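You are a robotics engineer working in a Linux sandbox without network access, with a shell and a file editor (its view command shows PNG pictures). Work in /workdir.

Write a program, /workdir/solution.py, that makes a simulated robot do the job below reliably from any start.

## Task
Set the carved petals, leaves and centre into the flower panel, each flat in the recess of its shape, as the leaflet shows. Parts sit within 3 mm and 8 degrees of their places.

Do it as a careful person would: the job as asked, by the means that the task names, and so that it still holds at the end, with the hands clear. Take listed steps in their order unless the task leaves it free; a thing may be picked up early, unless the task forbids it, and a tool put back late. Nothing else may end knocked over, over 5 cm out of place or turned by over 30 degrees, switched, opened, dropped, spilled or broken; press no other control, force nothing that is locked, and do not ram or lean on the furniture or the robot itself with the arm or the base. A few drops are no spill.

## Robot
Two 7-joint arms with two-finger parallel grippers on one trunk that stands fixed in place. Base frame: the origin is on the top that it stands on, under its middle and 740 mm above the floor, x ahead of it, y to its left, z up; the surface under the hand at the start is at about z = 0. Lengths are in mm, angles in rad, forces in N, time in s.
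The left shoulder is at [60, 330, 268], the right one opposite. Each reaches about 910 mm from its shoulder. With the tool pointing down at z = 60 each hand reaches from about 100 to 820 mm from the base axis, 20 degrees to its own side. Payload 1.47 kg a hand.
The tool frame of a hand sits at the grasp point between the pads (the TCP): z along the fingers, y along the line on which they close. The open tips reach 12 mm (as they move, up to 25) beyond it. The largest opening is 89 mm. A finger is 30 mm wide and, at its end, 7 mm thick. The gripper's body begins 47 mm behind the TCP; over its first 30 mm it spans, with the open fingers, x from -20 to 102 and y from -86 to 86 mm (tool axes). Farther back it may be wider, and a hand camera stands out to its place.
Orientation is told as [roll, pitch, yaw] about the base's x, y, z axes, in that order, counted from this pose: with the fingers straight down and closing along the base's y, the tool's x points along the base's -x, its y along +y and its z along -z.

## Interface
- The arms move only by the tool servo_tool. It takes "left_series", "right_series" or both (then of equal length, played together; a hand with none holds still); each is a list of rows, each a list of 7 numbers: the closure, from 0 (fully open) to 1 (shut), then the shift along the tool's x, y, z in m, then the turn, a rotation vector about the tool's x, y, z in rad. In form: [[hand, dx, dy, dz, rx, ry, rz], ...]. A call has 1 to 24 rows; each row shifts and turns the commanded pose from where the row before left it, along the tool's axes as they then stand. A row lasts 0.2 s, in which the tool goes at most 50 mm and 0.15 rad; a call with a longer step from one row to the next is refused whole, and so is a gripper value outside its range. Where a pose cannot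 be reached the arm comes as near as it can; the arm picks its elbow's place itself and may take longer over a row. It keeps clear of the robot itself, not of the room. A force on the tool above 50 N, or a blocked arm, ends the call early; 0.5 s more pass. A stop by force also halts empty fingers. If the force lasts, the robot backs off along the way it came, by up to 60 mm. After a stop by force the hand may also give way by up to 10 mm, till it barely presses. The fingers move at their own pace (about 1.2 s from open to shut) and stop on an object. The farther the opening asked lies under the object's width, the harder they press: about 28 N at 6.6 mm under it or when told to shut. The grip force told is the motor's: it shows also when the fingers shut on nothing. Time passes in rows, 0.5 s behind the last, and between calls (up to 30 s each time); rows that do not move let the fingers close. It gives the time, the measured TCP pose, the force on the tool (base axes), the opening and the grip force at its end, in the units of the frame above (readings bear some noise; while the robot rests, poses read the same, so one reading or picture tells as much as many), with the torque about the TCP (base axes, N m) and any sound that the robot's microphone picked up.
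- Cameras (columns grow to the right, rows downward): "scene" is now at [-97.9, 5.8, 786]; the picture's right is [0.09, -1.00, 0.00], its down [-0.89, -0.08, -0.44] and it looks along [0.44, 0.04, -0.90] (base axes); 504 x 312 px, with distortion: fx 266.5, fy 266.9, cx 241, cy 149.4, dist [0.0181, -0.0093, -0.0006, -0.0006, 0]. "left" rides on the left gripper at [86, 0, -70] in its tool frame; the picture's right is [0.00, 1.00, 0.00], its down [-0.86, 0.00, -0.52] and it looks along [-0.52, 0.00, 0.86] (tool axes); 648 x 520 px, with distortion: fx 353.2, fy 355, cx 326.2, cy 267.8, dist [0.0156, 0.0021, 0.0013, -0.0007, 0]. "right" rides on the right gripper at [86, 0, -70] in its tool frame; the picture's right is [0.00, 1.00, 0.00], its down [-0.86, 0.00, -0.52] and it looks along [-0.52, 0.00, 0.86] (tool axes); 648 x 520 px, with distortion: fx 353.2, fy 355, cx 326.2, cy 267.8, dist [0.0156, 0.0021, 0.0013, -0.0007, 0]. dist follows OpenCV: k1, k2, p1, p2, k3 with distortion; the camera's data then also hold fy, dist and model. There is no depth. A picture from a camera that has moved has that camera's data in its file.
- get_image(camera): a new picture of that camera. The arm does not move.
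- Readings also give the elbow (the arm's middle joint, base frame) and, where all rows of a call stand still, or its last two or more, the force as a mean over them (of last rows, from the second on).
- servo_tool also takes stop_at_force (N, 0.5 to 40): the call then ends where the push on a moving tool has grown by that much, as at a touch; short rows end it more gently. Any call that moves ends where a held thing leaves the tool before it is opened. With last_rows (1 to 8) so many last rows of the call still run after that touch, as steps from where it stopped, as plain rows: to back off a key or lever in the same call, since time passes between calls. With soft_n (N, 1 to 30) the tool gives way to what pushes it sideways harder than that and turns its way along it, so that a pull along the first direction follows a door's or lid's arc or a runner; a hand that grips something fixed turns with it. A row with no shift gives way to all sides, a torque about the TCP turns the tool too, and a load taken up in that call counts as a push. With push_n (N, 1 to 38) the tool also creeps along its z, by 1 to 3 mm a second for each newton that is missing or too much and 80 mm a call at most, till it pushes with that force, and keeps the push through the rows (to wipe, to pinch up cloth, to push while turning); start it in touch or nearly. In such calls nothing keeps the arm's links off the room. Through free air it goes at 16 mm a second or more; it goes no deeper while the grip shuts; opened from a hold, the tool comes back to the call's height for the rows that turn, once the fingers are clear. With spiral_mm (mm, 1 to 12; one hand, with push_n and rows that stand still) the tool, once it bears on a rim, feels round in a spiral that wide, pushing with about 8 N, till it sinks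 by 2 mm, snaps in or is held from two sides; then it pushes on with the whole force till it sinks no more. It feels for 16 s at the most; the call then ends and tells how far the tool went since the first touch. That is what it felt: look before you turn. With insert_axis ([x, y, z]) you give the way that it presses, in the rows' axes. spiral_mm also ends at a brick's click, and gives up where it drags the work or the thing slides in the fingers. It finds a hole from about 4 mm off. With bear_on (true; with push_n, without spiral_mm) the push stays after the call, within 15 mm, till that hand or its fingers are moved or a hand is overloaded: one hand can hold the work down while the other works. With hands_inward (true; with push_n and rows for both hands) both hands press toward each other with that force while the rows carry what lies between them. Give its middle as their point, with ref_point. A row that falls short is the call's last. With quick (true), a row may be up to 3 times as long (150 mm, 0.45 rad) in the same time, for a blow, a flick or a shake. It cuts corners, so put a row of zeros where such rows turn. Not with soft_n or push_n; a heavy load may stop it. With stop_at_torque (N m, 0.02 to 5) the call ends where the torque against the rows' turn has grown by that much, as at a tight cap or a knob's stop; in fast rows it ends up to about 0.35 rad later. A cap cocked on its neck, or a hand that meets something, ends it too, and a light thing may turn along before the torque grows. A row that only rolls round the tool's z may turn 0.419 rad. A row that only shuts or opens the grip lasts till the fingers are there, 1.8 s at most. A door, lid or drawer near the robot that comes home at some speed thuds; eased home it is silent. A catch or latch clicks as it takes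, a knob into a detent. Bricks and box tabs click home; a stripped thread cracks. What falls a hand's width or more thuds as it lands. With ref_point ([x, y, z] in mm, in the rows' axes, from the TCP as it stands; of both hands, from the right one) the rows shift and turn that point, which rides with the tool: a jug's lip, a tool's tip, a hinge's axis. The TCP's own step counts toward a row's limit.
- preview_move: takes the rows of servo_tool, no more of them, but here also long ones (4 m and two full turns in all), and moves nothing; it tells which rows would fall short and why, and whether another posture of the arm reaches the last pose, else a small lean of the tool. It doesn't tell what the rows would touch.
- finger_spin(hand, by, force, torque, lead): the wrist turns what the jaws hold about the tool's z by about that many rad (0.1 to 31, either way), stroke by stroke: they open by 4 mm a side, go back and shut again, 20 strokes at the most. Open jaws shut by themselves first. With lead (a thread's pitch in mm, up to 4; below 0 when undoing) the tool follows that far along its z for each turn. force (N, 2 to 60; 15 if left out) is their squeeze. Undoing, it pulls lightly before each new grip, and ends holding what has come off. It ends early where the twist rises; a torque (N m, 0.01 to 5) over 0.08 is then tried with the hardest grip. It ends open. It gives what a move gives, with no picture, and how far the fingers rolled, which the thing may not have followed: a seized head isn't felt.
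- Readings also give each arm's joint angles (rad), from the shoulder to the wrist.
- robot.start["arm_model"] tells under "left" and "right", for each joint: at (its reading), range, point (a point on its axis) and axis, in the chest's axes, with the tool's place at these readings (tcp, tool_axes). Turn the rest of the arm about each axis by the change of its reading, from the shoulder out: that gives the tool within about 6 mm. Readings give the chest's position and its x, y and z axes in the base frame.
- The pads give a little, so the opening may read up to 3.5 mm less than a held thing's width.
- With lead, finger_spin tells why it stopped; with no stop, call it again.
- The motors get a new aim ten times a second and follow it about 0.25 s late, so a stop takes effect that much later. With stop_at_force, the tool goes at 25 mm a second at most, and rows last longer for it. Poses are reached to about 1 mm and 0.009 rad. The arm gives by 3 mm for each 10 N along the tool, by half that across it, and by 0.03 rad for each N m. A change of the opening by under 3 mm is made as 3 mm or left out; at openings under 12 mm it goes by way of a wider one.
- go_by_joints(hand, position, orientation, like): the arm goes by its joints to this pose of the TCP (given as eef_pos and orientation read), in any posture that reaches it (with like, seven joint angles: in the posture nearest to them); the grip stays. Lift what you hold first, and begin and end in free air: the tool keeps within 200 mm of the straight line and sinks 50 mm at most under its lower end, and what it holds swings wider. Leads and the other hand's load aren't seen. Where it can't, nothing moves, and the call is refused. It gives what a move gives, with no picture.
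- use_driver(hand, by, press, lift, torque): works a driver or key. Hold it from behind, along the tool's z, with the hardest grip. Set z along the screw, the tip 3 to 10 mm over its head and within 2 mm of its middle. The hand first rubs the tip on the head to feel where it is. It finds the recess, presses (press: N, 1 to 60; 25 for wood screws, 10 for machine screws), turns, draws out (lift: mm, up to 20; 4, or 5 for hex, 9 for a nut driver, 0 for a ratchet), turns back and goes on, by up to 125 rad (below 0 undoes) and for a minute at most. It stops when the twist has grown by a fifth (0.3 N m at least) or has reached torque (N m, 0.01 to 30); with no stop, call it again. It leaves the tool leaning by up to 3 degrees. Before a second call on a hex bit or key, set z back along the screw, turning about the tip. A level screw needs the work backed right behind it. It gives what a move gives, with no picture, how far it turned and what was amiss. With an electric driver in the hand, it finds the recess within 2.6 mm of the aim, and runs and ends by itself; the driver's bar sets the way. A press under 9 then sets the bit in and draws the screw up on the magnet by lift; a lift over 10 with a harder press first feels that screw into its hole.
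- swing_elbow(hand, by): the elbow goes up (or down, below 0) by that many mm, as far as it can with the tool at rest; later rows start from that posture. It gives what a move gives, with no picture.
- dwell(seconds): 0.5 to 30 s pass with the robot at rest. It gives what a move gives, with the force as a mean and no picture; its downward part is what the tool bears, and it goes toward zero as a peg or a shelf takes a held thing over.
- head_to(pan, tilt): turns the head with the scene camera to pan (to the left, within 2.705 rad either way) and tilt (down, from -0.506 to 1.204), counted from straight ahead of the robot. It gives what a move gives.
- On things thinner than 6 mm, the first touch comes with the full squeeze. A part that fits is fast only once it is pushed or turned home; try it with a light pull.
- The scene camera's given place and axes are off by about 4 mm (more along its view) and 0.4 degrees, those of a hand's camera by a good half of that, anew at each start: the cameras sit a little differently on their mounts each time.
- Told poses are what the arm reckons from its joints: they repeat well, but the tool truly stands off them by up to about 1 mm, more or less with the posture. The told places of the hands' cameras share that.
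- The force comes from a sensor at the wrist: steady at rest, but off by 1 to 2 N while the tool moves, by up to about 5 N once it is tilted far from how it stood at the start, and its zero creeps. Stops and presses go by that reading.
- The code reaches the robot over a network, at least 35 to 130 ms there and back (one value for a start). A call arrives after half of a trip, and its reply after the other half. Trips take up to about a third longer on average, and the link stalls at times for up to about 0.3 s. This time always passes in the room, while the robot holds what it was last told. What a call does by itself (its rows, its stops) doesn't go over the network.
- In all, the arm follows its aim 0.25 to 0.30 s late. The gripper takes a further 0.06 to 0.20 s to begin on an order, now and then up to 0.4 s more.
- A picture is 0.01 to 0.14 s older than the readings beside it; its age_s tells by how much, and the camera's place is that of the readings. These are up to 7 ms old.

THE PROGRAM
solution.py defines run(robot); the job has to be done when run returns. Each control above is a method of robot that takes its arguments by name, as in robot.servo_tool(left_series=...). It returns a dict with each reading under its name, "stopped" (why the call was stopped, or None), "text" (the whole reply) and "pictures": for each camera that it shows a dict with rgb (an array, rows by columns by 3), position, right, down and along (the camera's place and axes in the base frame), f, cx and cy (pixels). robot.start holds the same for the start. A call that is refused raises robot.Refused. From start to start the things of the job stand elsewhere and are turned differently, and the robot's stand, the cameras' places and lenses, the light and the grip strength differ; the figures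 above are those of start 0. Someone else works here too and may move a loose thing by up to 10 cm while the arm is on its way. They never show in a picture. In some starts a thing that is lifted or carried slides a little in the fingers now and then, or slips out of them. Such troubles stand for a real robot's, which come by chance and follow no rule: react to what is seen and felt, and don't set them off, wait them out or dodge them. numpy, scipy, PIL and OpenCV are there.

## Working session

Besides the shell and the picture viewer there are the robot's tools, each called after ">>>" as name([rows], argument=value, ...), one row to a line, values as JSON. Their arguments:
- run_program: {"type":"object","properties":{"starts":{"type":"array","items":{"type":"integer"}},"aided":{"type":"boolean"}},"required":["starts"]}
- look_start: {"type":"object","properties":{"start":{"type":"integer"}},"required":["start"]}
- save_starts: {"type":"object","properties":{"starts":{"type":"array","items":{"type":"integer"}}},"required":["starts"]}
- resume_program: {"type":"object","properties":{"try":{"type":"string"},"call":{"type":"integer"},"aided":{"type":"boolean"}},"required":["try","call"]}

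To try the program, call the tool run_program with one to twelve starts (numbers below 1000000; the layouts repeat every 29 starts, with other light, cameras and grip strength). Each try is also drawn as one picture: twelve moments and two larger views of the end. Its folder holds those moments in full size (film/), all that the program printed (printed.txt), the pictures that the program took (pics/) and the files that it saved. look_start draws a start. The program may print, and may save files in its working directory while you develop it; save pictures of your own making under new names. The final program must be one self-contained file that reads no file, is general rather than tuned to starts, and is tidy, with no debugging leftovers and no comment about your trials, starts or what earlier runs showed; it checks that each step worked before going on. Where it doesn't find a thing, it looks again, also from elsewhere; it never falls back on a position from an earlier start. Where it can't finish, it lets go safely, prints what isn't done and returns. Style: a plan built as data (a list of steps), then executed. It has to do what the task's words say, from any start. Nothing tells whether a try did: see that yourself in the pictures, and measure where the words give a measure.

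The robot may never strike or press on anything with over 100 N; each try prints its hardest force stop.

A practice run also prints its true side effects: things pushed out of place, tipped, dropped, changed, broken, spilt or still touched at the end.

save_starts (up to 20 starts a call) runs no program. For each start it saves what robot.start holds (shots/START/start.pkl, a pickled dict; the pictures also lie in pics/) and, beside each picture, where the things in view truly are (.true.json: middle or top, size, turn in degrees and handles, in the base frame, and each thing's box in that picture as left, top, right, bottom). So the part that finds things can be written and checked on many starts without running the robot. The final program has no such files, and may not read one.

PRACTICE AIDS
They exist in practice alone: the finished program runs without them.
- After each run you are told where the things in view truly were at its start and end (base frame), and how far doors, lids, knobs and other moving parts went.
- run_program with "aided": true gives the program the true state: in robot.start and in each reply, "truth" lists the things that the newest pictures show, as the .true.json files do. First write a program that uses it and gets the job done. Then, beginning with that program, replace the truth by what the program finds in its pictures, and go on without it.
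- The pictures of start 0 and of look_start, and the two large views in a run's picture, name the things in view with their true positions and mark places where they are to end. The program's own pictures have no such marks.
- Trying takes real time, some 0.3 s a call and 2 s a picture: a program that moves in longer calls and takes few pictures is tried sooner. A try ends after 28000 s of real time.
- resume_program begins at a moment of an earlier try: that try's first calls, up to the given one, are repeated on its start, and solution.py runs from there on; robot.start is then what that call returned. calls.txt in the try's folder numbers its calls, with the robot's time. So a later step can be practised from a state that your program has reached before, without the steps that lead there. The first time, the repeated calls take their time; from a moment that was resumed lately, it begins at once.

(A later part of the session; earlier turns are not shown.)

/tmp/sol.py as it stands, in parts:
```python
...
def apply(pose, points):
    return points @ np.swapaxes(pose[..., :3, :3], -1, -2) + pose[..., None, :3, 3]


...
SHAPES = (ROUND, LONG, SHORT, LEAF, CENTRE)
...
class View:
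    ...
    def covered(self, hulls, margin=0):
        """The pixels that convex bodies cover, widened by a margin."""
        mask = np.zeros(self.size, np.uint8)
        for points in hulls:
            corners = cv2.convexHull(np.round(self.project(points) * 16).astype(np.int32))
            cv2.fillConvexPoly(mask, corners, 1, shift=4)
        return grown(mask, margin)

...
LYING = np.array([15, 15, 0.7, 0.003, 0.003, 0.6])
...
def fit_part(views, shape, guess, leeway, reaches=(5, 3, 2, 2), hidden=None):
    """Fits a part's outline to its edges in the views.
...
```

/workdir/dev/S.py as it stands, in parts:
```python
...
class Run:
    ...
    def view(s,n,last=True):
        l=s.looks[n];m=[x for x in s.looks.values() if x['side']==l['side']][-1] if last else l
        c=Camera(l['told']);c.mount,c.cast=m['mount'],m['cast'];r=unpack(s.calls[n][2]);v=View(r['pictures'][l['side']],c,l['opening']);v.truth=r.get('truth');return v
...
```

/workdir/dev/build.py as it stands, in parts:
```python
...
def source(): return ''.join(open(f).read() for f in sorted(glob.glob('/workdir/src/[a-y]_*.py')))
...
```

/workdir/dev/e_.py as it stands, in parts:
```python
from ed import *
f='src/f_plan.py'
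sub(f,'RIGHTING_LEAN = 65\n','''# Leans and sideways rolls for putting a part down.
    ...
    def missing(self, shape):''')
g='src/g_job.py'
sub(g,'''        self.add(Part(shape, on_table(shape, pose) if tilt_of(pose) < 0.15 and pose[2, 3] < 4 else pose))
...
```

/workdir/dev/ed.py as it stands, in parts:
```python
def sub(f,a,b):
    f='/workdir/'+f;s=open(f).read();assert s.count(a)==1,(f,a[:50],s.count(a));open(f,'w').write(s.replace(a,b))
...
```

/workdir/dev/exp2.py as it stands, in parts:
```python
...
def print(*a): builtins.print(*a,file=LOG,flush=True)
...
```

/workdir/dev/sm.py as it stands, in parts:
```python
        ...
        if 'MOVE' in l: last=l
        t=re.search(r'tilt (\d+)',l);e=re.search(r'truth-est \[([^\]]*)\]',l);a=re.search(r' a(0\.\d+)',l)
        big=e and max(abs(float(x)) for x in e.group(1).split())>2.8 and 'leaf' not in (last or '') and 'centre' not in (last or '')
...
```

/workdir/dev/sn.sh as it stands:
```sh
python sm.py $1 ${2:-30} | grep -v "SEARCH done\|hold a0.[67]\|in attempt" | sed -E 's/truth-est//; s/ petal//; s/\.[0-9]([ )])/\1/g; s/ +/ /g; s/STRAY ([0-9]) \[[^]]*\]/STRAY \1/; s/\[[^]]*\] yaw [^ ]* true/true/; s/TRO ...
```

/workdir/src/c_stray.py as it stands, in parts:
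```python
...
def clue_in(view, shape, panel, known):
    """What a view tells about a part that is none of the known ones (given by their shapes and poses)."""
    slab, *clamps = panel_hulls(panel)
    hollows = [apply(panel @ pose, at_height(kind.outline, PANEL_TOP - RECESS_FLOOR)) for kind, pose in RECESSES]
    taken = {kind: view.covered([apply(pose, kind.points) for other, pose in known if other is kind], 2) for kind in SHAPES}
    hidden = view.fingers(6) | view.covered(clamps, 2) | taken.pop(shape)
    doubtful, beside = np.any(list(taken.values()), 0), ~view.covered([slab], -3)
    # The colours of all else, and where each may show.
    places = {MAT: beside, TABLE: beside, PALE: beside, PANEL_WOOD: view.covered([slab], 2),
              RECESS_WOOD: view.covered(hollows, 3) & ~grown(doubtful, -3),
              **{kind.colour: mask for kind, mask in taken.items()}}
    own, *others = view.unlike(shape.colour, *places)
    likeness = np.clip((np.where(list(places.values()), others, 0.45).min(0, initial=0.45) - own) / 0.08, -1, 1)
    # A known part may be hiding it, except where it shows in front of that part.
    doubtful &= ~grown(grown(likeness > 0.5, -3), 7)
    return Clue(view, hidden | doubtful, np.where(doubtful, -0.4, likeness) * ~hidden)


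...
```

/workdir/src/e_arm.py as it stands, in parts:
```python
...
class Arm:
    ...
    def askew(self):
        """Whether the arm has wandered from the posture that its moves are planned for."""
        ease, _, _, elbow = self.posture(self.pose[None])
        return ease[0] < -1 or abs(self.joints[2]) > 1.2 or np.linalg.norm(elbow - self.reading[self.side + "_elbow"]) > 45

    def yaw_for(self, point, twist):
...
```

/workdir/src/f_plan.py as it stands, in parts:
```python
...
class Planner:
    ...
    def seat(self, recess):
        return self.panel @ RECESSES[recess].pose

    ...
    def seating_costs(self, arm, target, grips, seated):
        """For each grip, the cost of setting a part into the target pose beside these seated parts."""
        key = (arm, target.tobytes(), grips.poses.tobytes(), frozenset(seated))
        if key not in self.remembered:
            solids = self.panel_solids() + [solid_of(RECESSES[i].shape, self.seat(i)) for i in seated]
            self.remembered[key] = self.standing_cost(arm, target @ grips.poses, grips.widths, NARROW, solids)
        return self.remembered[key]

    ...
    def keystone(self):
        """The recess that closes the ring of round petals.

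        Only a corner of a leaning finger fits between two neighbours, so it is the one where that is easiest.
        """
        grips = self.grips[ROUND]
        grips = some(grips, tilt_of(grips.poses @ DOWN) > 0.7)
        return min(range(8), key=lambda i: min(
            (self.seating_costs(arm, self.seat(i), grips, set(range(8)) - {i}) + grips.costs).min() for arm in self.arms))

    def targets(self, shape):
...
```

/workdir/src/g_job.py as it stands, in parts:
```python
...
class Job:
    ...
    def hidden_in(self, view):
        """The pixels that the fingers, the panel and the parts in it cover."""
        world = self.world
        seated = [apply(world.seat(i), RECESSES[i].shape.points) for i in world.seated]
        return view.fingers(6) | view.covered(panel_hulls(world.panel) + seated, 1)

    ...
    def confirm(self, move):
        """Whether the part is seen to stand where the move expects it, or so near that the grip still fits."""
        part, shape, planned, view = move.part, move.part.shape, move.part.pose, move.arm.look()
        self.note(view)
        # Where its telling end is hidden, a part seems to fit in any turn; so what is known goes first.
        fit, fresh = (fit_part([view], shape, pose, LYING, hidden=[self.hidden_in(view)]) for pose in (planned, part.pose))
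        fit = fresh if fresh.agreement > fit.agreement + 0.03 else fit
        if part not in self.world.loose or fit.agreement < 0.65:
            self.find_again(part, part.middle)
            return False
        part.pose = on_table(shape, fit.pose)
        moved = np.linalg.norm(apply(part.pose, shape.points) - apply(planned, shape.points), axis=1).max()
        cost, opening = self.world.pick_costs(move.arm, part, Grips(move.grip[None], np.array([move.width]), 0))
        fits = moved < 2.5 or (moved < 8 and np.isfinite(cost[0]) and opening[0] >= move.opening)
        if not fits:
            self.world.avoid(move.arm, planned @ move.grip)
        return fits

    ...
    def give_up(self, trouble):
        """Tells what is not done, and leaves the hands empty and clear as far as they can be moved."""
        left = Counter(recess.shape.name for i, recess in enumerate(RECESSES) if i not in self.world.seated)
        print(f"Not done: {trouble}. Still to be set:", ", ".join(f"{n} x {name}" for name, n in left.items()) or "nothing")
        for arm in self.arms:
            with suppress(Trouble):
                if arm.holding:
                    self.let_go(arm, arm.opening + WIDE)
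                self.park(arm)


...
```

```bash
cd /workdir/dev; export OMP_NUM_THREADS=1 OPENBLAS_NUM_THREADS=1; cat > lint.py <<'E'
import ast,re,build,builtins,symtable,glob
src=build.source();tree=ast.parse(src)
for f in sorted(glob.glob('/workdir/src/*.py')):
    for i,l in enumerate(open(f).read().split('\n'),1):
        if len(l)>120 or l!=l.rstrip(): print(f[13:],i,len(l))
loads={n.id for n in ast.walk(tree) if isinstance(n,ast.Name) and isinstance(n.ctx,ast.Load)}|{n.attr for n in ast.walk(tree) if isinstance(n,ast.Attribute) and isinstance(n.ctx,ast.Load)}
top=set()
for n in ast.walk(tree):
    names=[]
    if isinstance(n,(ast.FunctionDef,ast.ClassDef)): names=[n.name]
    elif isinstance(n,(ast.Import,ast.ImportFrom)): names=[(a.asname or a.name) for a in n.names]
    elif isinstance(n,ast.Name) and isinstance(n.ctx,ast.Store): names=[n.id]
    elif isinstance(n,ast.Attribute) and isinstance(n.ctx,ast.Store): names=[n.attr]
    for x in names:
        if x not in loads and x not in('_','run','__init__'): print('unused',x,n.lineno)
for f in ast.walk(tree):
    if isinstance(f,ast.FunctionDef):
        L={n.id for n in ast.walk(f) if isinstance(n,ast.Name) and isinstance(n.ctx,ast.Load)}
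        St={n.id for n in ast.walk(f) if isinstance(n,ast.Name) and isinstance(n.ctx,ast.Store)}|{a.arg for a in f.args.args}
        for x in St-L-{'_','self'}: print('local unused',f.name,x)
ns={};exec(src,ns)
def walk(t):
    for s in t.get_symbols():
        if s.is_global() and s.is_referenced() and s.get_name() not in ns and not hasattr(builtins,s.get_name()): print('undefined',t.get_name(),s.get_name())
    for c in t.get_children(): walk(c)
walk(symtable.symtable(src,'s','exec'));print(len(src.split('\n')),'lines')
E
python lint.py
```

```text
c_stray.py 17 124
e_arm.py 99 123
f_plan.py 255 122
g_job.py 269 123
g_job.py 490 124
undefined top x
undefined top y
undefined top tilt
undefined top heading
undefined top spin
undefined top lean
undefined top recess
1913 lines
```

View /workdir/runs/032_start73/film.png

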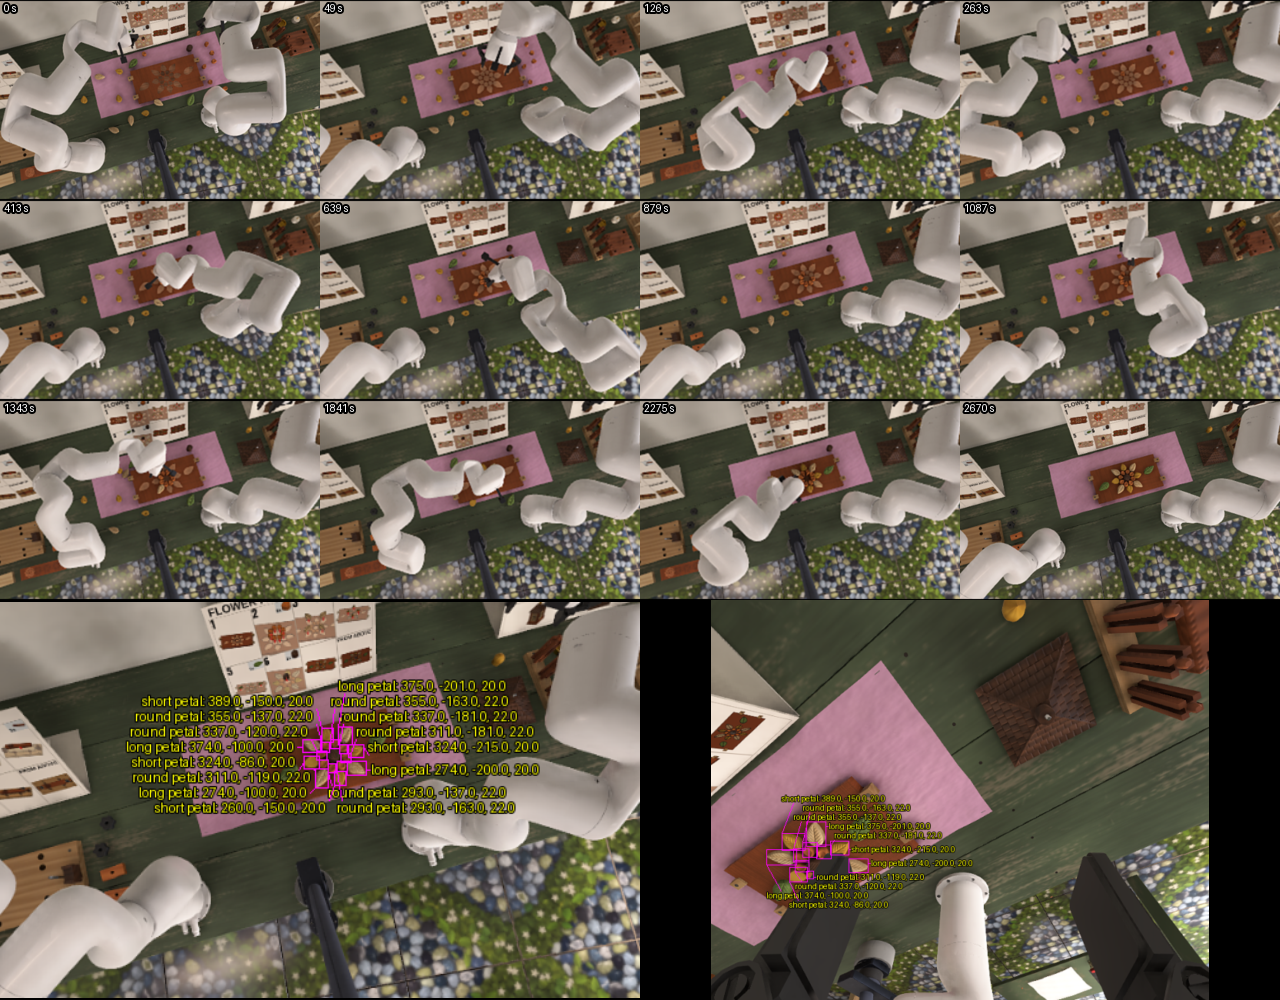

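```bash
cd /workdir/dev; export OMP_NUM_THREADS=1 OPENBLAS_NUM_THREADS=1; python - <<'E'
from ed import *
sub('src/c_stray.py','''    taken = {kind: view.covered([apply(pose, kind.points) for other, pose in known if other is kind], 2) for kind in SHAPES}
''','''    taken = {kind: view.covered([apply(pose, kind.points) for other, pose in known if other is kind], 2)
             for kind in SHAPES}
''')
sub('src/e_arm.py','''        return ease[0] < -1 or abs(self.joints[2]) > 1.2 or np.linalg.norm(elbow - self.reading[self.side + "_elbow"]) > 45
''','''        strayed = np.linalg.norm(elbow - self.reading[self.side + "_elbow"])
        return ease[0] < -1 or abs(self.joints[2]) > 1.2 or strayed > 45
''')
sub('src/f_plan.py','''        return min(range(8), key=lambda i: min(
            (self.seating_costs(arm, self.seat(i), grips, set(range(8)) - {i}) + grips.costs).min() for arm in self.arms))
''','''        costs = [[self.seating_costs(arm, self.seat(i), grips, set(range(8)) - {i}) + grips.costs
                  for arm in self.arms] for i in range(8)]
        return int(np.min(costs, (1, 2)).argmin())
''')
sub('src/g_job.py','''        fit, fresh = (fit_part([view], shape, pose, LYING, hidden=[self.hidden_in(view)]) for pose in (planned, part.pose))
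''','''        hidden = [self.hidden_in(view)]
        fit, fresh = (fit_part([view], shape, pose, LYING, hidden=hidden) for pose in (planned, part.pose))
''')
sub('src/g_job.py','''        print(f"Not done: {trouble}. Still to be set:", ", ".join(f"{n} x {name}" for name, n in left.items()) or "nothing")
''','''        listing = ", ".join(f"{count} x {name}" for name, count in left.items())
        print(f"Not done: {trouble}. Still to be set: {listing or 'nothing'}.")
''')
E
python lint.py | grep -v "undefined top"; python build.py; cp -r /workdir/src /workdir/src_v3
```

```text
1918 lines
```

>>> run_program(starts=[77,78,79,80,81,82,83,84,85,86,87,88], aided=true)

```text
start 77: the program ran to its end; ended at 935 s after 591 calls; force stops 0; side effects: none; picture: runs/033_start77/film.png
truly, at the start (base frame, mm): round petal middle [511.0, -347.0, 10.0], turned 73.0 degrees; round petal middle [460.0, -241.0, 10.0], turned 30.0 degrees; round petal middle [261.0, -423.0, 10.0], turned -121.0 degrees; round petal middle [441.0, -294.0, 10.0], turned 170.0 degrees; round petal middle [335.0, -368.0, 10.0], turned -162.0 degrees; round petal middle [126.0, -257.0, 10.0], turned -24.0 degrees; round petal middle [400.0, -428.0, 10.0], turned -137.0 degrees; round petal middle [209.0, -392.0, 10.0], turned 14.0 degrees; long petal middle [421.0, 192.0, 8.0], turned 150.0 degrees; long petal middle [174.0, 276.0, 8.0], turned -97.0 degrees; long petal middle [141.0, -9.0, 8.0], turned 174.0 degrees; long petal middle [373.0, 363.0, 8.0], turned 26.0 degrees; short petal middle [299.0, 407.0, 8.0], turned -112.0 degrees; short petal middle [301.0, 229.0, 8.0], turned -103.0 degrees; short petal middle [447.0, 390.0, 8.0], turned -37.0 degrees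; short petal middle [519.0, 221.0, 8.0], turned 58.0 degrees
truly, at the end (base frame, mm): round petal middle [293.0, -63.0, 22.0], turned -157.0 degrees; round petal middle [311.0, -19.0, 22.0], turned 112.0 degrees; round petal middle [355.0, -37.0, 22.0], turned 22.0 degrees; round petal middle [293.0, -37.0, 22.0], turned 155.0 degrees; round petal middle [336.0, -19.0, 22.0], turned 67.0 degrees; round petal middle [355.0, -62.0, 22.0], turned -19.0 degrees; round petal middle [311.0, -80.0, 22.0], turned -112.0 degrees; round petal middle [337.0, -81.0, 22.0], turned -67.0 degrees; long petal middle [274.0, 1.0, 20.0], turned 136.0 degrees; long petal middle [374.0, 0.0, 20.0], turned 46.0 degrees; long petal middle [274.0, -101.0, 20.0], turned -135.0 degrees; long petal middle [374.0, -100.0, 20.0], turned -45.0 degrees; short petal middle [324.0, 14.0, 20.0], turned 90.0 degrees; short petal middle [388.0, -50.0, 20.0], turned 0.0 degrees; short petal middle [324.0, -114.0, 20.0], turned -90.0 degrees; short petal middle [261.0, -50.0, 20.0], turned -180.0 degrees

start 78: the program ran to its end; ended at 1223 s after 765 calls; force stops 0; side effects: none; picture: runs/033_start78/film.png
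truly, at the start (base frame, mm): round petal middle [477.0, -303.0, 10.0], turned -131.0 degrees; round petal middle [206.0, -129.0, 10.0], turned 117.0 degrees; round petal middle [174.0, -225.0, 10.0], turned -25.0 degrees; round petal middle [567.0, -333.0, 10.0], turned -4.0 degrees; round petal middle [201.0, -290.0, 10.0], turned -5.0 degrees; round petal middle [371.0, -412.0, 10.0], turned 102.0 degrees; round petal middle [489.0, -225.0, 10.0], turned 54.0 degrees; round petal middle [428.0, -330.0, 10.0], turned -65.0 degrees; long petal middle [177.0, 28.0, 8.0], turned -56.0 degrees; long petal middle [472.0, 166.0, 8.0], turned 58.0 degrees; long petal middle [43.0, 155.0, 8.0], turned 43.0 degrees; short petal middle [334.0, 322.0, 8.0], turned 126.0 degrees; short petal middle [404.0, 194.0, 8.0], turned 89.0 degrees; short petal middle [328.0, 202.0, 8.0], turned -170.0 degrees; short petal middle [84.0, 32.0, 8.0], turned -89.0 degrees; carved leaf middle [535.0, 364.0, 8.0], turned -74.0 degrees
truly, at the end (base frame, mm): round petal middle [336.0, -81.0, 22.0], turned -66.0 degrees; round petal middle [311.0, -81.0, 22.0], turned -111.0 degrees; round petal middle [337.0, -19.0, 22.0], turned 68.0 degrees; round petal middle [311.0, -20.0, 22.0], turned 113.0 degrees; round petal middle [355.0, -63.0, 22.0], turned -23.0 degrees; round petal middle [294.0, -62.0, 22.0], turned -156.0 degrees; round petal middle [354.0, -37.0, 22.0], turned 22.0 degrees; round petal middle [293.0, -38.0, 22.0], turned 158.0 degrees; long petal middle [374.0, -100.0, 20.0], turned -45.0 degrees; long petal middle [273.0, 1.0, 20.0], turned 134.0 degrees; long petal middle [374.0, 0.0, 20.0], turned 44.0 degrees; long petal middle [274.0, -100.0, 20.0], turned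 -134.0 degrees; short petal middle [260.0, -50.0, 20.0], turned -180.0 degrees; short petal middle [324.0, 14.0, 20.0], turned 90.0 degrees; short petal middle [324.0, -114.0, 20.0], turned -89.0 degrees; short petal middle [388.0, -50.0, 20.0], turned 0.0 degrees

start 79: the program ran to its end; ended at 935 s after 574 calls; force stops 0; side effects: none; picture: runs/033_start79/film.png
truly, at the start (base frame, mm): round petal middle [333.0, -293.0, 10.0], turned -155.0 degrees; round petal middle [237.0, -259.0, 10.0], turned -96.0 degrees; round petal middle [472.0, -197.0, 10.0], turned 49.0 degrees; round petal middle [272.0, -390.0, 10.0], turned 79.0 degrees; round petal middle [505.0, -307.0, 10.0], turned 116.0 degrees; round petal middle [433.0, -304.0, 10.0], turned 61.0 degrees; round petal middle [354.0, -218.0, 10.0], turned -61.0 degrees; long petal middle [420.0, 287.0, 8.0], turned 127.0 degrees; long petal middle [431.0, 380.0, 8.0], turned -110.0 degrees; long petal middle [281.0, 338.0, 8.0], turned -97.0 degrees; long petal middle [622.0, 260.0, 8.0], turned 31.0 degrees; short petal middle [210.0, 83.0, 8.0], turned -126.0 degrees; short petal middle [350.0, 337.0, 8.0], turned -87.0 degrees; short petal middle [311.0, 262.0, 8.0], turned 140.0 degrees; short petal middle [137.0, 220.0, 8.0], turned 134.0 degrees; carved leaf middle [461.0, 84.0, 8.0], turned -146.0 degrees
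truly, at the end (base frame, mm): round petal middle [311.0, -31.0, 22.0], turned -111.0 degrees; round petal middle [337.0, -30.0, 22.0], turned -70.0 degrees; round petal middle [337.0, 31.0, 22.0], turned 68.0 degrees; round petal middle [355.0, 13.0, 22.0], turned 28.0 degrees; round petal middle [311.0, 31.0, 22.0], turned 113.0 degrees; round petal middle [294.0, -13.0, 22.0], turned -157.0 degrees; round petal middle [355.0, -13.0, 22.0], turned -22.0 degrees; round petal middle [293.0, 13.0, 22.0], turned 161.0 degrees; long petal middle [273.0, 50.0, 20.0], turned 135.0 degrees; long petal middle [374.0, 50.0, 20.0], turned 45.0 degrees; long petal middle [274.0, -50.0, 20.0], turned -134.0 degrees; long petal middle [374.0, -50.0, 20.0], turned -45.0 degrees; short petal middle [389.0, 0.0, 20.0], turned 0.0 degrees; short petal middle [324.0, -64.0, 20.0], turned -90.0 degrees; short petal middle [324.0, 64.0, 20.0], turned 90.0 degrees; short petal middle [260.0, 1.0, 20.0], turned -180.0 degrees

start 80: the program ran to its end; ended at 998 s after 595 calls; force stops 0; side effects: none; picture: runs/033_start80/film.png
truly, at the start (base frame, mm): round petal middle [321.0, -416.0, 10.0], turned 89.0 degrees; round petal middle [527.0, -366.0, 10.0], turned 98.0 degrees; round petal middle [151.0, -203.0, 10.0], turned 58.0 degrees; round petal middle [91.0, -207.0, 10.0], turned -122.0 degrees; round petal middle [418.0, -426.0, 10.0], turned 176.0 degrees; round petal middle [457.0, -254.0, 10.0], turned 124.0 degrees; round petal middle [187.0, -343.0, 10.0], turned -141.0 degrees; round petal middle [362.0, -301.0, 10.0], turned 29.0 degrees; long petal middle [332.0, 298.0, 8.0], turned -140.0 degrees; long petal middle [583.0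, 214.0, 8.0], turned -1.0 degrees; long petal middle [573.0, 386.0, 8.0], turned -1.0 degrees; long petal middle [460.0, 342.0, 8.0], turned 97.0 degrees; short petal middle [262.0, 309.0, 8.0], turned -88.0 degrees; short petal middle [211.0, 104.0, 8.0], turned 90.0 degrees; short petal middle [326.0, 441.0, 8.0], turned 15.0 degrees; short petal middle [459.0, 149.0, 8.0], turned -92.0 degrees
truly, at the end (base frame, mm): round petal middle [354.0, -63.0, 22.0], turned -24.0 degrees; round petal middle [293.0, -37.0, 22.0], turned 156.0 degrees; round petal middle [355.0, -37.0, 22.0], turned 23.0 degrees; round petal middle [337.0, -81.0, 22.0], turned -66.0 degrees; round petal middle [311.0, -81.0, 22.0], turned -114.0 degrees; round petal middle [311.0, -19.0, 22.0], turned 113.0 degrees; round petal middle [337.0, -19.0, 22.0], turned 68.0 degrees; round petal middle [293.0, -63.0, 22.0], turned -156.0 degrees; long petal middle [274.0, -100.0, 20.0], turned -135.0 degrees; long petal middle [374.0, 0.0, 20.0], turned 45.0 degrees; long petal middle [375.0, -100.0, 20.0], turned -45.0 degrees; long petal middle [274.0, 0.0, 20.0], turned 135.0 degrees; short petal middle [260.0, -50.0, 20.0], turned -179.0 degrees; short petal middle [324.0, 14.0, 20.0], turned 90.0 degrees; short petal middle [324.0, -114.0, 20.0], turned -90.0 degrees; short petal middle [388.0, -50.0, 20.0], turned 2.0 degrees

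start 81: the program ran to its end; ended at 1063 s after 672 calls; force stops 0; side effects: none; picture: runs/033_start81/film.png
truly, at the start (base frame, mm): round petal middle [323.0, -456.0, 10.0], turned -35.0 degrees; round petal middle [325.0, -367.0, 10.0], turned -117.0 degrees; round petal middle [508.0, -483.0, 10.0], turned -116.0 degrees; round petal middle [385.0, -514.0, 10.0], turned -70.0 degrees; round petal middle [201.0, -114.0, 10.0], turned -95.0 degrees; round petal middle [170.0, -405.0, 10.0], turned 77.0 degrees; round petal middle [222.0, -456.0, 10.0], turned -169.0 degrees; round petal middle [478.0, -293.0, 10.0], turned -99.0 degrees; long petal middle [308.0, 91.0, 8.0], turned -57.0 degrees; long petal middle [147.0, 239.0, 8.0], turned 72.0 degrees; long petal middle [474.0, 46.0, 8.0], turned 24.0 degrees; short petal middle [446.0, 304.0, 8.0], turned 84.0 degrees; short petal middle [400.0, 120.0, 8.0], turned -59.0 degrees; short petal middle [464.0, 205.0, 8.0], turned -94.0 degrees; short petal middle [563.0, 135.0, 8.0], turned 19.0 degrees; carved leaf middle [287.0, 186.0, 8.0], turned 63.0 degrees
truly, at the end (base frame, mm): round petal middle [354.0, -137.0, 22.0], turned 21.0 degrees; round petal middle [336.0, -119.0, 22.0], turned 68.0 degrees; round petal middle [293.0, -137.0, 22.0], turned 159.0 degrees; round petal middle [293.0, -162.0, 22.0], turned -157.0 degrees; round petal middle [311.0, -119.0, 22.0], turned 109.0 degrees; round petal middle [337.0, -181.0, 22.0], turned -65.0 degrees; round petal middle [311.0, -181.0, 22.0], turned -111.0 degrees; round petal middle [355.0, -163.0, 22.0], turned -21.0 degrees; long petal middle [274.0, -100.0, 20.0], turned 136.0 degrees; long petal middle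 [374.0, -201.0, 20.0], turned -44.0 degrees; long petal middle [273.0, -200.0, 20.0], turned -135.0 degrees; long petal middle [374.0, -100.0, 20.0], turned 45.0 degrees; short petal middle [324.0, -214.0, 20.0], turned -90.0 degrees; short petal middle [260.0, -150.0, 20.0], turned -180.0 degrees; short petal middle [388.0, -149.0, 20.0], turned 1.0 degrees; short petal middle [324.0, -86.0, 20.0], turned 91.0 degrees

start 82: the program ran to its end; ended at 906 s after 563 calls; force stops 0; side effects: none; picture: runs/033_start82/film.png
truly, at the start (base frame, mm): round petal middle [349.0, -288.0, 10.0], turned -71.0 degrees; round petal middle [485.0, -230.0, 10.0], turned 0.0 degrees; round petal middle [541.0, -307.0, 10.0], turned 23.0 degrees; round petal middle [444.0, -295.0, 10.0], turned 25.0 degrees; round petal middle [488.0, -397.0, 10.0], turned -58.0 degrees; long petal middle [512.0, 209.0, 8.0], turned -34.0 degrees; long petal middle [507.0, 317.0, 8.0], turned 94.0 degrees; long petal middle [143.0, 211.0, 8.0], turned -94.0 degrees; long petal middle [324.0, 431.0, 8.0], turned -51.0 degrees; short petal middle [286.0, 348.0, 8.0], turned -163.0 degrees; short petal middle [212.0, 192.0, 8.0], turned -69.0 degrees; short petal middle [197.0, 84.0, 8.0], turned 42.0 degrees; short petal middle [435.0, 391.0, 8.0], turned 83.0 degrees; carved leaf middle [423.0, 208.0, 8.0], turned 168.0 degrees; carved leaf middle [466.0, -141.0, 8.0], turned 71.0 degrees; flower centre middle [483.0, -11.0, 16.0], turned 120.0 degrees
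truly, at the end (base frame, mm): round petal middle [355.0, -37.0, 22.0], turned 27.0 degrees; round petal middle [311.0, -81.0, 22.0], turned -112.0 degrees; round petal middle [294.0, -37.0, 22.0], turned 158.0 degrees; round petal middle [337.0, -80.0, 22.0], turned -67.0 degrees; round petal middle [293.0, -62.0, 22.0], turned -158.0 degrees; round petal middle [312.0, -19.0, 22.0], turned 111.0 degrees; round petal middle [337.0, -19.0, 22.0], turned 67.0 degrees; round petal middle [355.0, -63.0, 22.0], turned -22.0 degrees; long petal middle [274.0, -100.0, 20.0], turned -135.0 degrees; long petal middle [274.0, 1.0, 20.0], turned 137.0 degrees; long petal middle [375.0, 1.0, 20.0], turned 46.0 degrees; long petal middle [374.0, -100.0, 20.0], turned -45.0 degrees; short petal middle [260.0, -50.0, 20.0], turned -179.0 degrees; short petal middle [324.0, -114.0, 20.0], turned -90.0 degrees; short petal middle [389.0, -50.0, 20.0], turned 0.0 degrees; short petal middle [324.0, 14.0, 20.0], turned 91.0 degrees

start 83: the program ran to its end; ended at 930 s after 585 calls; force stops 0; side effects: none; picture: runs/033_start83/film.png
truly, at the start (base frame, mm): round petal middle [362.0, -320.0, 10.0], turned 83.0 degrees; round petal middle [105.0, -104.0, 10.0], turned 126.0 degrees; round petal middle [165.0, -88.0, 10.0], turned -1.0 degrees; round petal middle [421.0, -280.0, 10.0], turned -80.0 degrees; round petal middle [427.0, -429.0, 10.0], turned 131.0 degrees; round petal middle [151.0, -217.0, 10.0], turned -11.0 degrees; round petal middle [529.0, -348.0, 10.0], turned 45.0 degrees; long petal middle [105.0, 155.0, 8.0], turned 1.0 degrees; long petal middle [406.0, 77.0, 8.0], turned 179.0 degrees; long petal middle [131.0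, 60.0, 8.0], turned 146.0 degrees; long petal middle [447.0, 363.0, 8.0], turned -112.0 degrees; short petal middle [423.0, 263.0, 8.0], turned 176.0 degrees; short petal middle [296.0, 229.0, 8.0], turned 175.0 degrees; short petal middle [241.0, 397.0, 8.0], turned -143.0 degrees; carved leaf middle [414.0, -39.0, 8.0], turned 104.0 degrees; flower centre middle [290.0, -321.0, 16.0], turned -106.0 degrees
truly, at the end (base frame, mm): round petal middle [243.0, -63.0, 22.0], turned -157.0 degrees; round petal middle [261.0, -19.0, 22.0], turned 110.0 degrees; round petal middle [304.0, -63.0, 22.0], turned -22.0 degrees; round petal middle [286.0, -81.0, 22.0], turned -68.0 degrees; round petal middle [304.0, -37.0, 22.0], turned 23.0 degrees; round petal middle [261.0, -81.0, 22.0], turned -113.0 degrees; round petal middle [287.0, -19.0, 22.0], turned 66.0 degrees; round petal middle [243.0, -37.0, 22.0], turned 156.0 degrees; long petal middle [224.0, -100.0, 20.0], turned -135.0 degrees; long petal middle [324.0, -100.0, 20.0], turned -46.0 degrees; long petal middle [324.0, 1.0, 20.0], turned 45.0 degrees; long petal middle [224.0, 0.0, 20.0], turned 135.0 degrees; short petal middle [274.0, -114.0, 20.0], turned -90.0 degrees; short petal middle [274.0, 14.0, 20.0], turned 92.0 degrees; short petal middle [210.0, -50.0, 20.0], turned -179.0 degrees; short petal middle [338.0, -50.0, 20.0], turned 2.0 degrees

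start 84: the program ran to its end; ended at 963 s after 612 calls; force stops 0; side effects: none; picture: runs/033_start84/film.png
truly, at the start (base frame, mm): round petal middle [297.0, -308.0, 10.0], turned -74.0 degrees; round petal middle [521.0, -364.0, 10.0], turned 133.0 degrees; round petal middle [294.0, -404.0, 10.0], turned 61.0 degrees; round petal middle [236.0, -360.0, 10.0], turned -38.0 degrees; round petal middle [194.0, -238.0, 10.0], turned -56.0 degrees; round petal middle [479.0, -433.0, 10.0], turned -121.0 degrees; round petal middle [453.0, -348.0, 10.0], turned -12.0 degrees; long petal middle [123.0, 176.0, 8.0], turned -67.0 degrees; long petal middle [238.0, 168.0, 8.0], turned -130.0 degrees; long petal middle [350.0, 399.0, 8.0], turned -149.0 degrees; long petal middle [355.0, 245.0, 8.0], turned -119.0 degrees; short petal middle [459.0, 261.0, 8.0], turned 0.0 degrees; short petal middle [441.0, 66.0, 8.0], turned -22.0 degrees; short petal middle [671.0, 263.0, 8.0], turned 6.0 degrees; short petal middle [550.0, 253.0, 8.0], turned 70.0 degrees; carved leaf middle [164.0, -73.0, 8.0], turned -71.0 degrees
truly, at the end (base frame, mm): round petal middle [293.0, -38.0, 22.0], turned 158.0 degrees; round petal middle [311.0, -19.0, 22.0], turned 114.0 degrees; round petal middle [294.0, -63.0, 22.0], turned -156.0 degrees; round petal middle [311.0, -81.0, 22.0], turned -111.0 degrees; round petal middle [337.0, -80.0, 22.0], turned -68.0 degrees; round petal middle [337.0, -19.0, 22.0], turned 74.0 degrees; round petal middle [355.0, -63.0, 22.0], turned -22.0 degrees; round petal middle [355.0, -37.0, 22.0], turned 24.0 degrees; long petal middle [374.0, -100.0, 20.0], turned -45.0 degrees; long petal middle [274.0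, -100.0, 20.0], turned -134.0 degrees; long petal middle [374.0, 0.0, 20.0], turned 46.0 degrees; long petal middle [274.0, 0.0, 20.0], turned 136.0 degrees; short petal middle [324.0, -114.0, 20.0], turned -90.0 degrees; short petal middle [260.0, -50.0, 20.0], turned -179.0 degrees; short petal middle [324.0, 14.0, 20.0], turned 91.0 degrees; short petal middle [388.0, -50.0, 20.0], turned 0.0 degrees

start 85: the program ran to its end; ended at 763 s after 520 calls; force stops 0; side effects: none; picture: runs/033_start85/film.png
truly, at the start (base frame, mm): round petal middle [453.0, -336.0, 10.0], turned 144.0 degrees; round petal middle [225.0, -291.0, 10.0], turned -95.0 degrees; round petal middle [537.0, -295.0, 10.0], turned 163.0 degrees; round petal middle [449.0, -254.0, 10.0], turned -68.0 degrees; round petal middle [176.0, -44.0, 10.0], turned -23.0 degrees; round petal middle [285.0, -336.0, 10.0], turned -94.0 degrees; round petal middle [461.0, -422.0, 10.0], turned 47.0 degrees; round petal middle [373.0, -419.0, 10.0], turned 68.0 degrees; long petal middle [477.0, 164.0, 8.0], turned 169.0 degrees; long petal middle [168.0, 137.0, 8.0], turned -30.0 degrees; long petal middle [147.0, 30.0, 8.0], turned 120.0 degrees; long petal middle [488.0, 248.0, 8.0], turned -171.0 degrees; short petal middle [312.0, 233.0, 8.0], turned 80.0 degrees; short petal middle [396.0, 421.0, 8.0], turned -67.0 degrees; short petal middle [347.0, 345.0, 8.0], turned 24.0 degrees; short petal middle [166.0, 322.0, 8.0], turned 164.0 degrees
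truly, at the end (base frame, mm): round petal middle [311.0, -19.0, 22.0], turned 110.0 degrees; round petal middle [354.0, -62.0, 22.0], turned -21.0 degrees; round petal middle [311.0, -81.0, 22.0], turned -113.0 degrees; round petal middle [293.0, -62.0, 22.0], turned -157.0 degrees; round petal middle [354.0, -37.0, 22.0], turned 24.0 degrees; round petal middle [337.0, -80.0, 22.0], turned -66.0 degrees; round petal middle [337.0, -19.0, 22.0], turned 68.0 degrees; round petal middle [293.0, -38.0, 22.0], turned 156.0 degrees; long petal middle [374.0, -100.0, 20.0], turned -45.0 degrees; long petal middle [274.0, -100.0, 20.0], turned -134.0 degrees; long petal middle [374.0, 0.0, 20.0], turned 45.0 degrees; long petal middle [274.0, 1.0, 20.0], turned 135.0 degrees; short petal middle [324.0, 14.0, 20.0], turned 90.0 degrees; short petal middle [388.0, -50.0, 20.0], turned 0.0 degrees; short petal middle [324.0, -114.0, 20.0], turned -90.0 degrees; short petal middle [260.0, -50.0, 20.0], turned 180.0 degrees

start 86: the program ran to its end; ended at 885 s after 577 calls; force stops 0; side effects: none; picture: runs/033_start86/film.png
truly, at the start (base frame, mm): round petal middle [355.0, -439.0, 10.0], turned -3.0 degrees; round petal middle [297.0, -310.0, 10.0], turned 141.0 degrees; round petal middle [170.0, 16.0, 10.0], turned -39.0 degrees; round petal middle [156.0, -210.0, 10.0], turned -81.0 degrees; round petal middle [369.0, -365.0, 10.0], turned 151.0 degrees; round petal middle [193.0, -304.0, 10.0], turned 179.0 degrees; round petal middle [467.0, -429.0, 10.0], turned 104.0 degrees; round petal middle [485.0, -306.0, 10.0], turned 120.0 degrees; long petal middle [311.0, 223.0, 8.0], turned 172.0 degrees; long petal middle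 [411.0, 360.0, 8.0], turned -46.0 degrees; long petal middle [474.0, 88.0, 8.0], turned 15.0 degrees; long petal middle [388.0, 237.0, 8.0], turned -119.0 degrees; short petal middle [464.0, 196.0, 8.0], turned -38.0 degrees; short petal middle [154.0, 206.0, 8.0], turned 6.0 degrees; short petal middle [524.0, 343.0, 8.0], turned 31.0 degrees; short petal middle [548.0, 268.0, 8.0], turned 139.0 degrees
truly, at the end (base frame, mm): round petal middle [337.0, -19.0, 22.0], turned 68.0 degrees; round petal middle [312.0, -20.0, 22.0], turned 111.0 degrees; round petal middle [337.0, -81.0, 22.0], turned -67.0 degrees; round petal middle [355.0, -37.0, 22.0], turned 22.0 degrees; round petal middle [293.0, -63.0, 22.0], turned -161.0 degrees; round petal middle [355.0, -63.0, 22.0], turned -22.0 degrees; round petal middle [311.0, -81.0, 22.0], turned -115.0 degrees; round petal middle [293.0, -37.0, 22.0], turned 158.0 degrees; long petal middle [274.0, 1.0, 20.0], turned 135.0 degrees; long petal middle [374.0, -100.0, 20.0], turned -45.0 degrees; long petal middle [274.0, -100.0, 20.0], turned -135.0 degrees; long petal middle [374.0, 0.0, 20.0], turned 46.0 degrees; short petal middle [260.0, -50.0, 20.0], turned 180.0 degrees; short petal middle [388.0, -50.0, 20.0], turned 0.0 degrees; short petal middle [324.0, -114.0, 20.0], turned -90.0 degrees; short petal middle [324.0, 14.0, 20.0], turned 90.0 degrees

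start 87: the program ran to its end; ended at 980 s after 579 calls; force stops 0; side effects: none; picture: runs/033_start87/film.png
truly, at the start (base frame, mm): round petal middle [505.0, -386.0, 10.0], turned 164.0 degrees; round petal middle [370.0, -375.0, 10.0], turned -71.0 degrees; round petal middle [291.0, -273.0, 10.0], turned 165.0 degrees; round petal middle [384.0, -146.0, 10.0], turned 59.0 degrees; round petal middle [273.0, -358.0, 10.0], turned 59.0 degrees; round petal middle [88.0, -183.0, 10.0], turned 59.0 degrees; round petal middle [460.0, -295.0, 10.0], turned -177.0 degrees; round petal middle [486.0, -249.0, 10.0], turned 176.0 degrees; long petal middle [235.0, 447.0, 8.0], turned 2.0 degrees; long petal middle [357.0, 418.0, 8.0], turned -155.0 degrees; long petal middle [367.0, 314.0, 8.0], turned 177.0 degrees; short petal middle [503.0, 338.0, 8.0], turned 98.0 degrees; short petal middle [471.0, 472.0, 8.0], turned 92.0 degrees; short petal middle [163.0, 213.0, 8.0], turned 103.0 degrees; short petal middle [203.0, 294.0, 8.0], turned -126.0 degrees; carved leaf middle [360.0, -263.0, 8.0], turned 129.0 degrees
truly, at the end (base frame, mm): round petal middle [243.0, 13.0, 22.0], turned 155.0 degrees; round petal middle [262.0, 31.0, 22.0], turned 112.0 degrees; round petal middle [305.0, 12.0, 22.0], turned 23.0 degrees; round petal middle [287.0, 31.0, 22.0], turned 66.0 degrees; round petal middle [305.0, -13.0, 22.0], turned -20.0 degrees; round petal middle [287.0, -31.0, 22.0], turned -68.0 degrees; long petal middle [324.0, -50.0, 20.0], turned -45.0 degrees; long petal middle [223.0, 50.0, 20.0], turned 135.0 degrees; long petal middle [324.0, 50.0, 20.0], turned 45.0 degrees; short petal middle [274.0, 64.0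, 20.0], turned 92.0 degrees; short petal middle [210.0, 0.0, 20.0], turned 178.0 degrees; short petal middle [338.0, 0.0, 20.0], turned 1.0 degrees; carved leaf middle [262.0, 134.0, 20.0], turned 115.0 degrees; flower centre middle [274.0, 1.0, 28.0], turned -49.0 degrees; grooved post middle [387.0, -640.0, 74.0], turned -90.0 degrees; grooved post middle [335.0, -640.0, 74.0], turned -90.0 degrees

start 88: the program ran to its end; ended at 1079 s after 687 calls; force stops 0; side effects: none; picture: runs/033_start88/film.png
truly, at the start (base frame, mm): round petal middle [566.0, -480.0, 10.0], turned -22.0 degrees; round petal middle [423.0, -475.0, 10.0], turned -121.0 degrees; round petal middle [289.0, -395.0, 10.0], turned 112.0 degrees; round petal middle [458.0, -205.0, 10.0], turned -178.0 degrees; round petal middle [481.0, -469.0, 10.0], turned -41.0 degrees; round petal middle [369.0, -425.0, 10.0], turned -49.0 degrees; long petal middle [419.0, 345.0, 8.0], turned -90.0 degrees; long petal middle [142.0, 112.0, 8.0], turned -169.0 degrees; long petal middle [249.0, 144.0, 8.0], turned 66.0 degrees; long petal middle [138.0, 192.0, 8.0], turned -13.0 degrees; short petal middle [463.0, -9.0, 8.0], turned -75.0 degrees; short petal middle [351.0, 184.0, 8.0], turned -15.0 degrees; short petal middle [373.0, 247.0, 8.0], turned -142.0 degrees; short petal middle [236.0, 312.0, 8.0], turned 156.0 degrees; carved leaf middle [544.0, 191.0, 8.0], turned 57.0 degrees; carved leaf middle [163.0, -88.0, 8.0], turned 78.0 degrees
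truly, at the end (base frame, mm): round petal middle [311.0, -119.0, 22.0], turned 109.0 degrees; round petal middle [293.0, -162.0, 22.0], turned -156.0 degrees; round petal middle [293.0, -137.0, 22.0], turned 158.0 degrees; round petal middle [312.0, -181.0, 22.0], turned -111.0 degrees; round petal middle [354.0, -137.0, 22.0], turned 22.0 degrees; round petal middle [355.0, -163.0, 22.0], turned -23.0 degrees; round petal middle [337.0, -181.0, 22.0], turned -67.0 degrees; round petal middle [336.0, -120.0, 22.0], turned 69.0 degrees; long petal middle [274.0, -100.0, 20.0], turned 135.0 degrees; long petal middle [273.0, -200.0, 20.0], turned -135.0 degrees; long petal middle [375.0, -100.0, 20.0], turned 45.0 degrees; long petal middle [374.0, -200.0, 20.0], turned -44.0 degrees; short petal middle [389.0, -150.0, 20.0], turned 0.0 degrees; short petal middle [324.0, -214.0, 20.0], turned -90.0 degrees; short petal middle [324.0, -86.0, 20.0], turned 91.0 degrees; short petal middle [260.0, -149.0, 20.0], turned -180.0 degrees
```

```bash
cd /workdir/dev; bash sn.sh 033 16; ls ../runs/033_start87 ../runs/033_start87/film | head -40; ls ../runs/033_start87/pics | tail -5
```

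```text
== 033_start77 in 19 spirals 12 previews 0 moves 24 t 903
MOVE right round (333 -368 0 y-161 t0) -> 6 w26 o44 lean [0. 0.]/0
 NOT IN t298 [-1 1 3 | 0 0 1.5] SPIRAL
 SET ASIDE (375 -346 0 y-67 t0) (5s)
MOVE right round (209 -391 0 y14 t0) -> 6 w25 o43 lean [ 0. -35.]/-35
 NO CARRY
 NOT IN t389 [-128 -312 -12 | -0 -0 82.3] 
 NO CARRY
 NO CARRY
 NO CARRY
 NO CARRY
 SET ASIDE (208 -392 0 y13 t0) (16s)
MOVE right round (208 -392 0 y13 t0) -> 6 w26 o44 lean [ 0. -35.]/-35
 NO CARRY
 NOT IN t418 [-129 -312 -12 | 0 -0 84.5] 
 NO CARRY
 NO CARRY
== 033_start78 in 19 spirals 7 previews 10 moves 28 t 1198
MOVE right round (428 -329 0 y-63 t0) -> 5 w26 o44 lean [0. 0.]/0
 #91 carry a part slipped out of the right hand
 #91 insert a part slipped out of the right hand
 STRAY 3 (367 -99 32 y-66 t173) q 0.83 true 180
MOVE left round (367 -99 32 y-66 t173) -> (456 293 15 y-32 t108) w26 o44 lean [ 0. -0.]/65
 STRAY 3 (445 274 19 y-43 t178) q 1.01 true 180
MOVE left round (445 274 19 y-43 t178) -> (450 274 16 y47 t105) w23 o41 lean [ 0. -10.]/65
 STRAY 3 (456 266 9 y-2 t89) q 0.91 true 90
MOVE left round (456 266 9 y-2 t89) -> (451 290 4 y123 t24) w25 o43 lean [-0. -0.]/65
 STRAY 3 (453 293 -0 y108 t0) q 0.94 true 0
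MOVE right round (173 -225 0 y-24 t0) -> 1 w26 o44 lean [ -0. -28.]/-28
 #317 pick_up the fingers do not hold the round as they should
== 033_start79 in 19 spirals 8 previews 0 moves 22 t 907
MOVE right round (432 -305 0 y60 t0) -> 4 w26 o44 lean [0. 0.]/0
 #110 pick_up the fingers do not hold the round as they should
 STRAY 3 (438 -374 1 y60 t1) q 0.89 true 0
MOVE left short (208 81 0 y-125 t0) -> 12 w32 o51 lean [ 0. 10.]/10
 hold a0.45 [0 0 0 | 0 0 0.0] w 32 [-1. 0. 0.5] yaw 0 tilt 12
 SET ASIDE (467 -256 0 y-29 t0) (5s)
== 033_start80 in 19 spirals 9 previews 0 moves 23 t 964
MOVE right round (320 -415 0 y90 t0) -> 3 w26 o44 lean [0. 0.]/0
 #111 pick_up the fingers do not hold the round as they should
 STRAY 3 (353 -460 -0 y92 t1) q 0.77 true 0
== 033_start81 in 19 spirals 16 previews 0 moves 25 t 1040
MOVE right round (384 -514 0 y-68 t0) -> 4 w26 o44 lean [0. 0.]/0
 hold a0.10 [0 0 0 | 0 0 0.0] w 24 [ 14 4 -20.3] yaw 3 tilt 129
 #162 carry a part slipped out of the right hand
 #162 set_aside a part slipped out of the right hand
 STRAY 3 (410 -505 20 y-62 t176) q 0.87 true 180
MOVE right round (410 -505 20 y-62 t176) -> (366 217 11 y-59 t90) w26 o45 lean [ 0. -28.]/65
 STRAY 3 (361 216 11 y-61 t89) q 0.96 true 90
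MOVE right round (361 216 11 y-61 t89) -> (371 221 4 y-64 t24) w26 o44 lean [0. 0.]/65
 STRAY 3 (368 219 0 y-68 t0) q 0.93 true 0
== 033_start82 in 19 spirals 7 previews 2 moves 22 t 880
MOVE left long (506 316 0 y94 t0) -> 9 w32 o50 lean [0. 0.]/0
 #256 carry a part slipped out of the left hand
 #256 insert a part slipped out of the left hand
 STRAY 3 (318 166 0 y107 t3) q 0.92 true 0
== 033_start83 in 19 spirals 10 previews 4 moves 23 t 905
== 033_start84 in 19 spirals 14 previews 0 moves 22 t 937
MOVE right round (477 -433 0 y-121 t0) -> 5 w23 o41 lean [0. 0.]/0
 #69 carry a part slipped out of the right hand
 #69 insert a part slipped out of the right hand
 STRAY 3 (330 -410 10 y-50 t88) q 0.96 true 90
MOVE right round (330 -410 10 y-50 t88) -> (140 46 4 y64 t23) w25 o43 lean [0. 0.]/65
 STRAY 3 (144 45 0 y55 t0) q 0.92 true 0
== 033_start85 in 19 spirals 13 previews 0 moves 19 t 732
== 033_start86 in 19 spirals 5 previews 0 moves 22 t 859
MOVE right round (170 15 0 y-40 t0) -> 6 w26 o44 lean [0. 0.]/0
 #87 pick_up the fingers do not hold the round as they should
 STRAY 3 (145 -29 0 y-29 t1) q 0.95 true 0
MOVE right leaf (481 -229 0 y60 t0) -> 17 w36 o54 lean [0. 0.]/0
 #499 carry a part slipped out of the right hand
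 #499 insert a part slipped out of the right hand
 STRAY 3 (426 -279 -0 y99 t1) q 0.92 
== 033_start87 in 19 spirals 9 previews 0 moves 24 t 953
MOVE right long (365 314 0 y176 t0) -> 8 w33 o51 lean [ 0. -10.]/-10
 NOT IN t657 [0 -1 2 | 0 0 -0.2] SPIRAL
 SET ASIDE (355 328 0 y-165 t0) (5s)
== 033_start88 in 19 spirals 5 previews 12 moves 24 t 1054
MOVE right round (168 -300 0 y-63 t0) -> (436 120 0 y26 t0) w26 o44 lean [ -0. -28.]/-28
 #207 carry a part slipped out of the right hand
 STRAY 3 (205 -233 19 y-66 t178) q 0.96 true 180
MOVE left round (205 -233 19 y-66 t178) -> (445 121 17 y95 t114) w26 o44 lean [-0. 30.]/-35
 STRAY 3 (454 121 10 y89 t90) q 0.86 true 90
MOVE right round (454 121 10 y89 t90) -> (426 118 7 y-109 t45) w25 o43 lean [ 0. 10.]/-35
 STRAY 3 (423 119 0 y-116 t0) q 0.95 true 0
MOVE right long (137 192 0 y-12 t0) -> 11 w32 o50 lean [ 0. -10.]/-10
 #454 pick_up the fingers do not hold the long as they should
 STRAY 3 (199 233 -0 y-12 t1) q 0.89 true 0
../runs/033_start87:
calls.pkl
calls.txt
film
film.png
log.txt
notes.pkl
pics
printed.txt
solution.py

../runs/033_start87/film:
00_0s.png
01_45s.png
02_79s.png
03_137s.png
04_192s.png
05_239s.png
06_330s.png
07_409s.png
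08_563s.png
09_775s.png
10_861s.png
11_980s.png
623_right.png
626_right.json
626_right.png
629_right.json
629_right.png
```

```bash
cd /workdir/runs; grep -n -B3 -A28 "NOT IN t389" 033_start77/log.txt | cut -c1-170 | sed -E 's/ petal//; s/truth-est//' | head -44
```

```text
45-   seen a1.00  [ 0.7  0.1 -0.3] yaw 0.7 tilt 0
46-   hold a1.00 [-0.5 -0.1 -0.0 | -0.0 -0.0 1.5] w 24.9  [1.1 0.7 0. ] yaw -0.5 tilt 1
47-   NO CARRY
48:   NOT IN t389 [-128.0 -312.3 -12.1 | -0.0 -0.0 82.3] 
49-   NO CARRY
50-   NO CARRY
51-   NO CARRY
52-   NO CARRY
53-   SET ASIDE (208.3 -392.1 0.0 y13.3 t0.0) (16s)
54-#238 t412 MOVE right round (208.3 -392.1 0.0 y13.3 t0.0) -> 6 w26.2 o44 lean [  0. -35.]/-35 twist 0.50 j3 -0.46 (4s)
55-   seen a1.00  [ 1.   0.1 -0.3] yaw -1.0 tilt 0
56-   hold a1.00 [-0.6 -0.2 -0.0 | 0.0 -0.0 0.4] w 26.1  [0.5 1.1 0.3] yaw -0.4 tilt 0
57-   NO CARRY
58-   NOT IN t418 [-129.5 -312.2 -12.2 | 0.1 -0.0 84.5] 
59-   NO CARRY
60-   NO CARRY
61-   NO CARRY
62-   NO CARRY
63-   SET ASIDE (207.0 -392.1 0.0 y16.0 t0.0) (13s)
64-#252 t435 MOVE right round (207.0 -392.1 0.0 y16.0 t0.0) -> 6 w25.2 o43 lean [  0. -35.]/-35 twist 0.61 j3 -0.48 (2s)
65-   seen a1.00  [ 1.1  0.5 -0.3] yaw -0.3 tilt 0
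66-   hold a0.98 [-0.7 0.3 -0.0 | 0.0 -0.0 0.1] w 25.2  [1.2 0.2 0.7] yaw -0.4 tilt 0
67-   in t458 [0.2 -0.4 -0.2 | -0.2 -0.2 0.1] 
68-   press round h -0.5  [ 1.  -0.8 -0.5] yaw 0.5 tilt 0
69-#275 t472 MOVE right round (124.9 -256.4 0.0 y-27.4 t0.0) -> (375.1 -346.5 0.0 y-87.4 t0.0) w26.5 o44 lean [  0. -28.]/-28 twist -0.25 j3 0.47 (9s)
70-   seen a0.95  [ 0.7 -0.4 -0.3] yaw 1.5 tilt 0
71-#288 t489 MOVE right round (375.1 -346.5 0.0 y-87.4 t0.0) -> 7 w26.2 o44 lean [ -0. -35.]/-35 twist 0.08 j3 0.02 (1s)
72-   seen a1.00  [ 0.8 -0.2 -0.3] yaw 1.3 tilt 0
73-   hold a0.99 [1.0 -0.6 0.0 | 0.0 0.0 1.0] w 25.5  [-0.1  0.5 -0.4] yaw 0.3 tilt 0
74-  #300 t508  ['the right tool went since the first touch: [0.6, -0.3, -5.3]']
75-   in t510 [1.3 -0.4 -0.4 | -0.6 -0.2 -0.3] SPIRAL
76-   press round h -0.4  [ 0.9  0.1 -0.5] yaw 3.5 tilt 0
```

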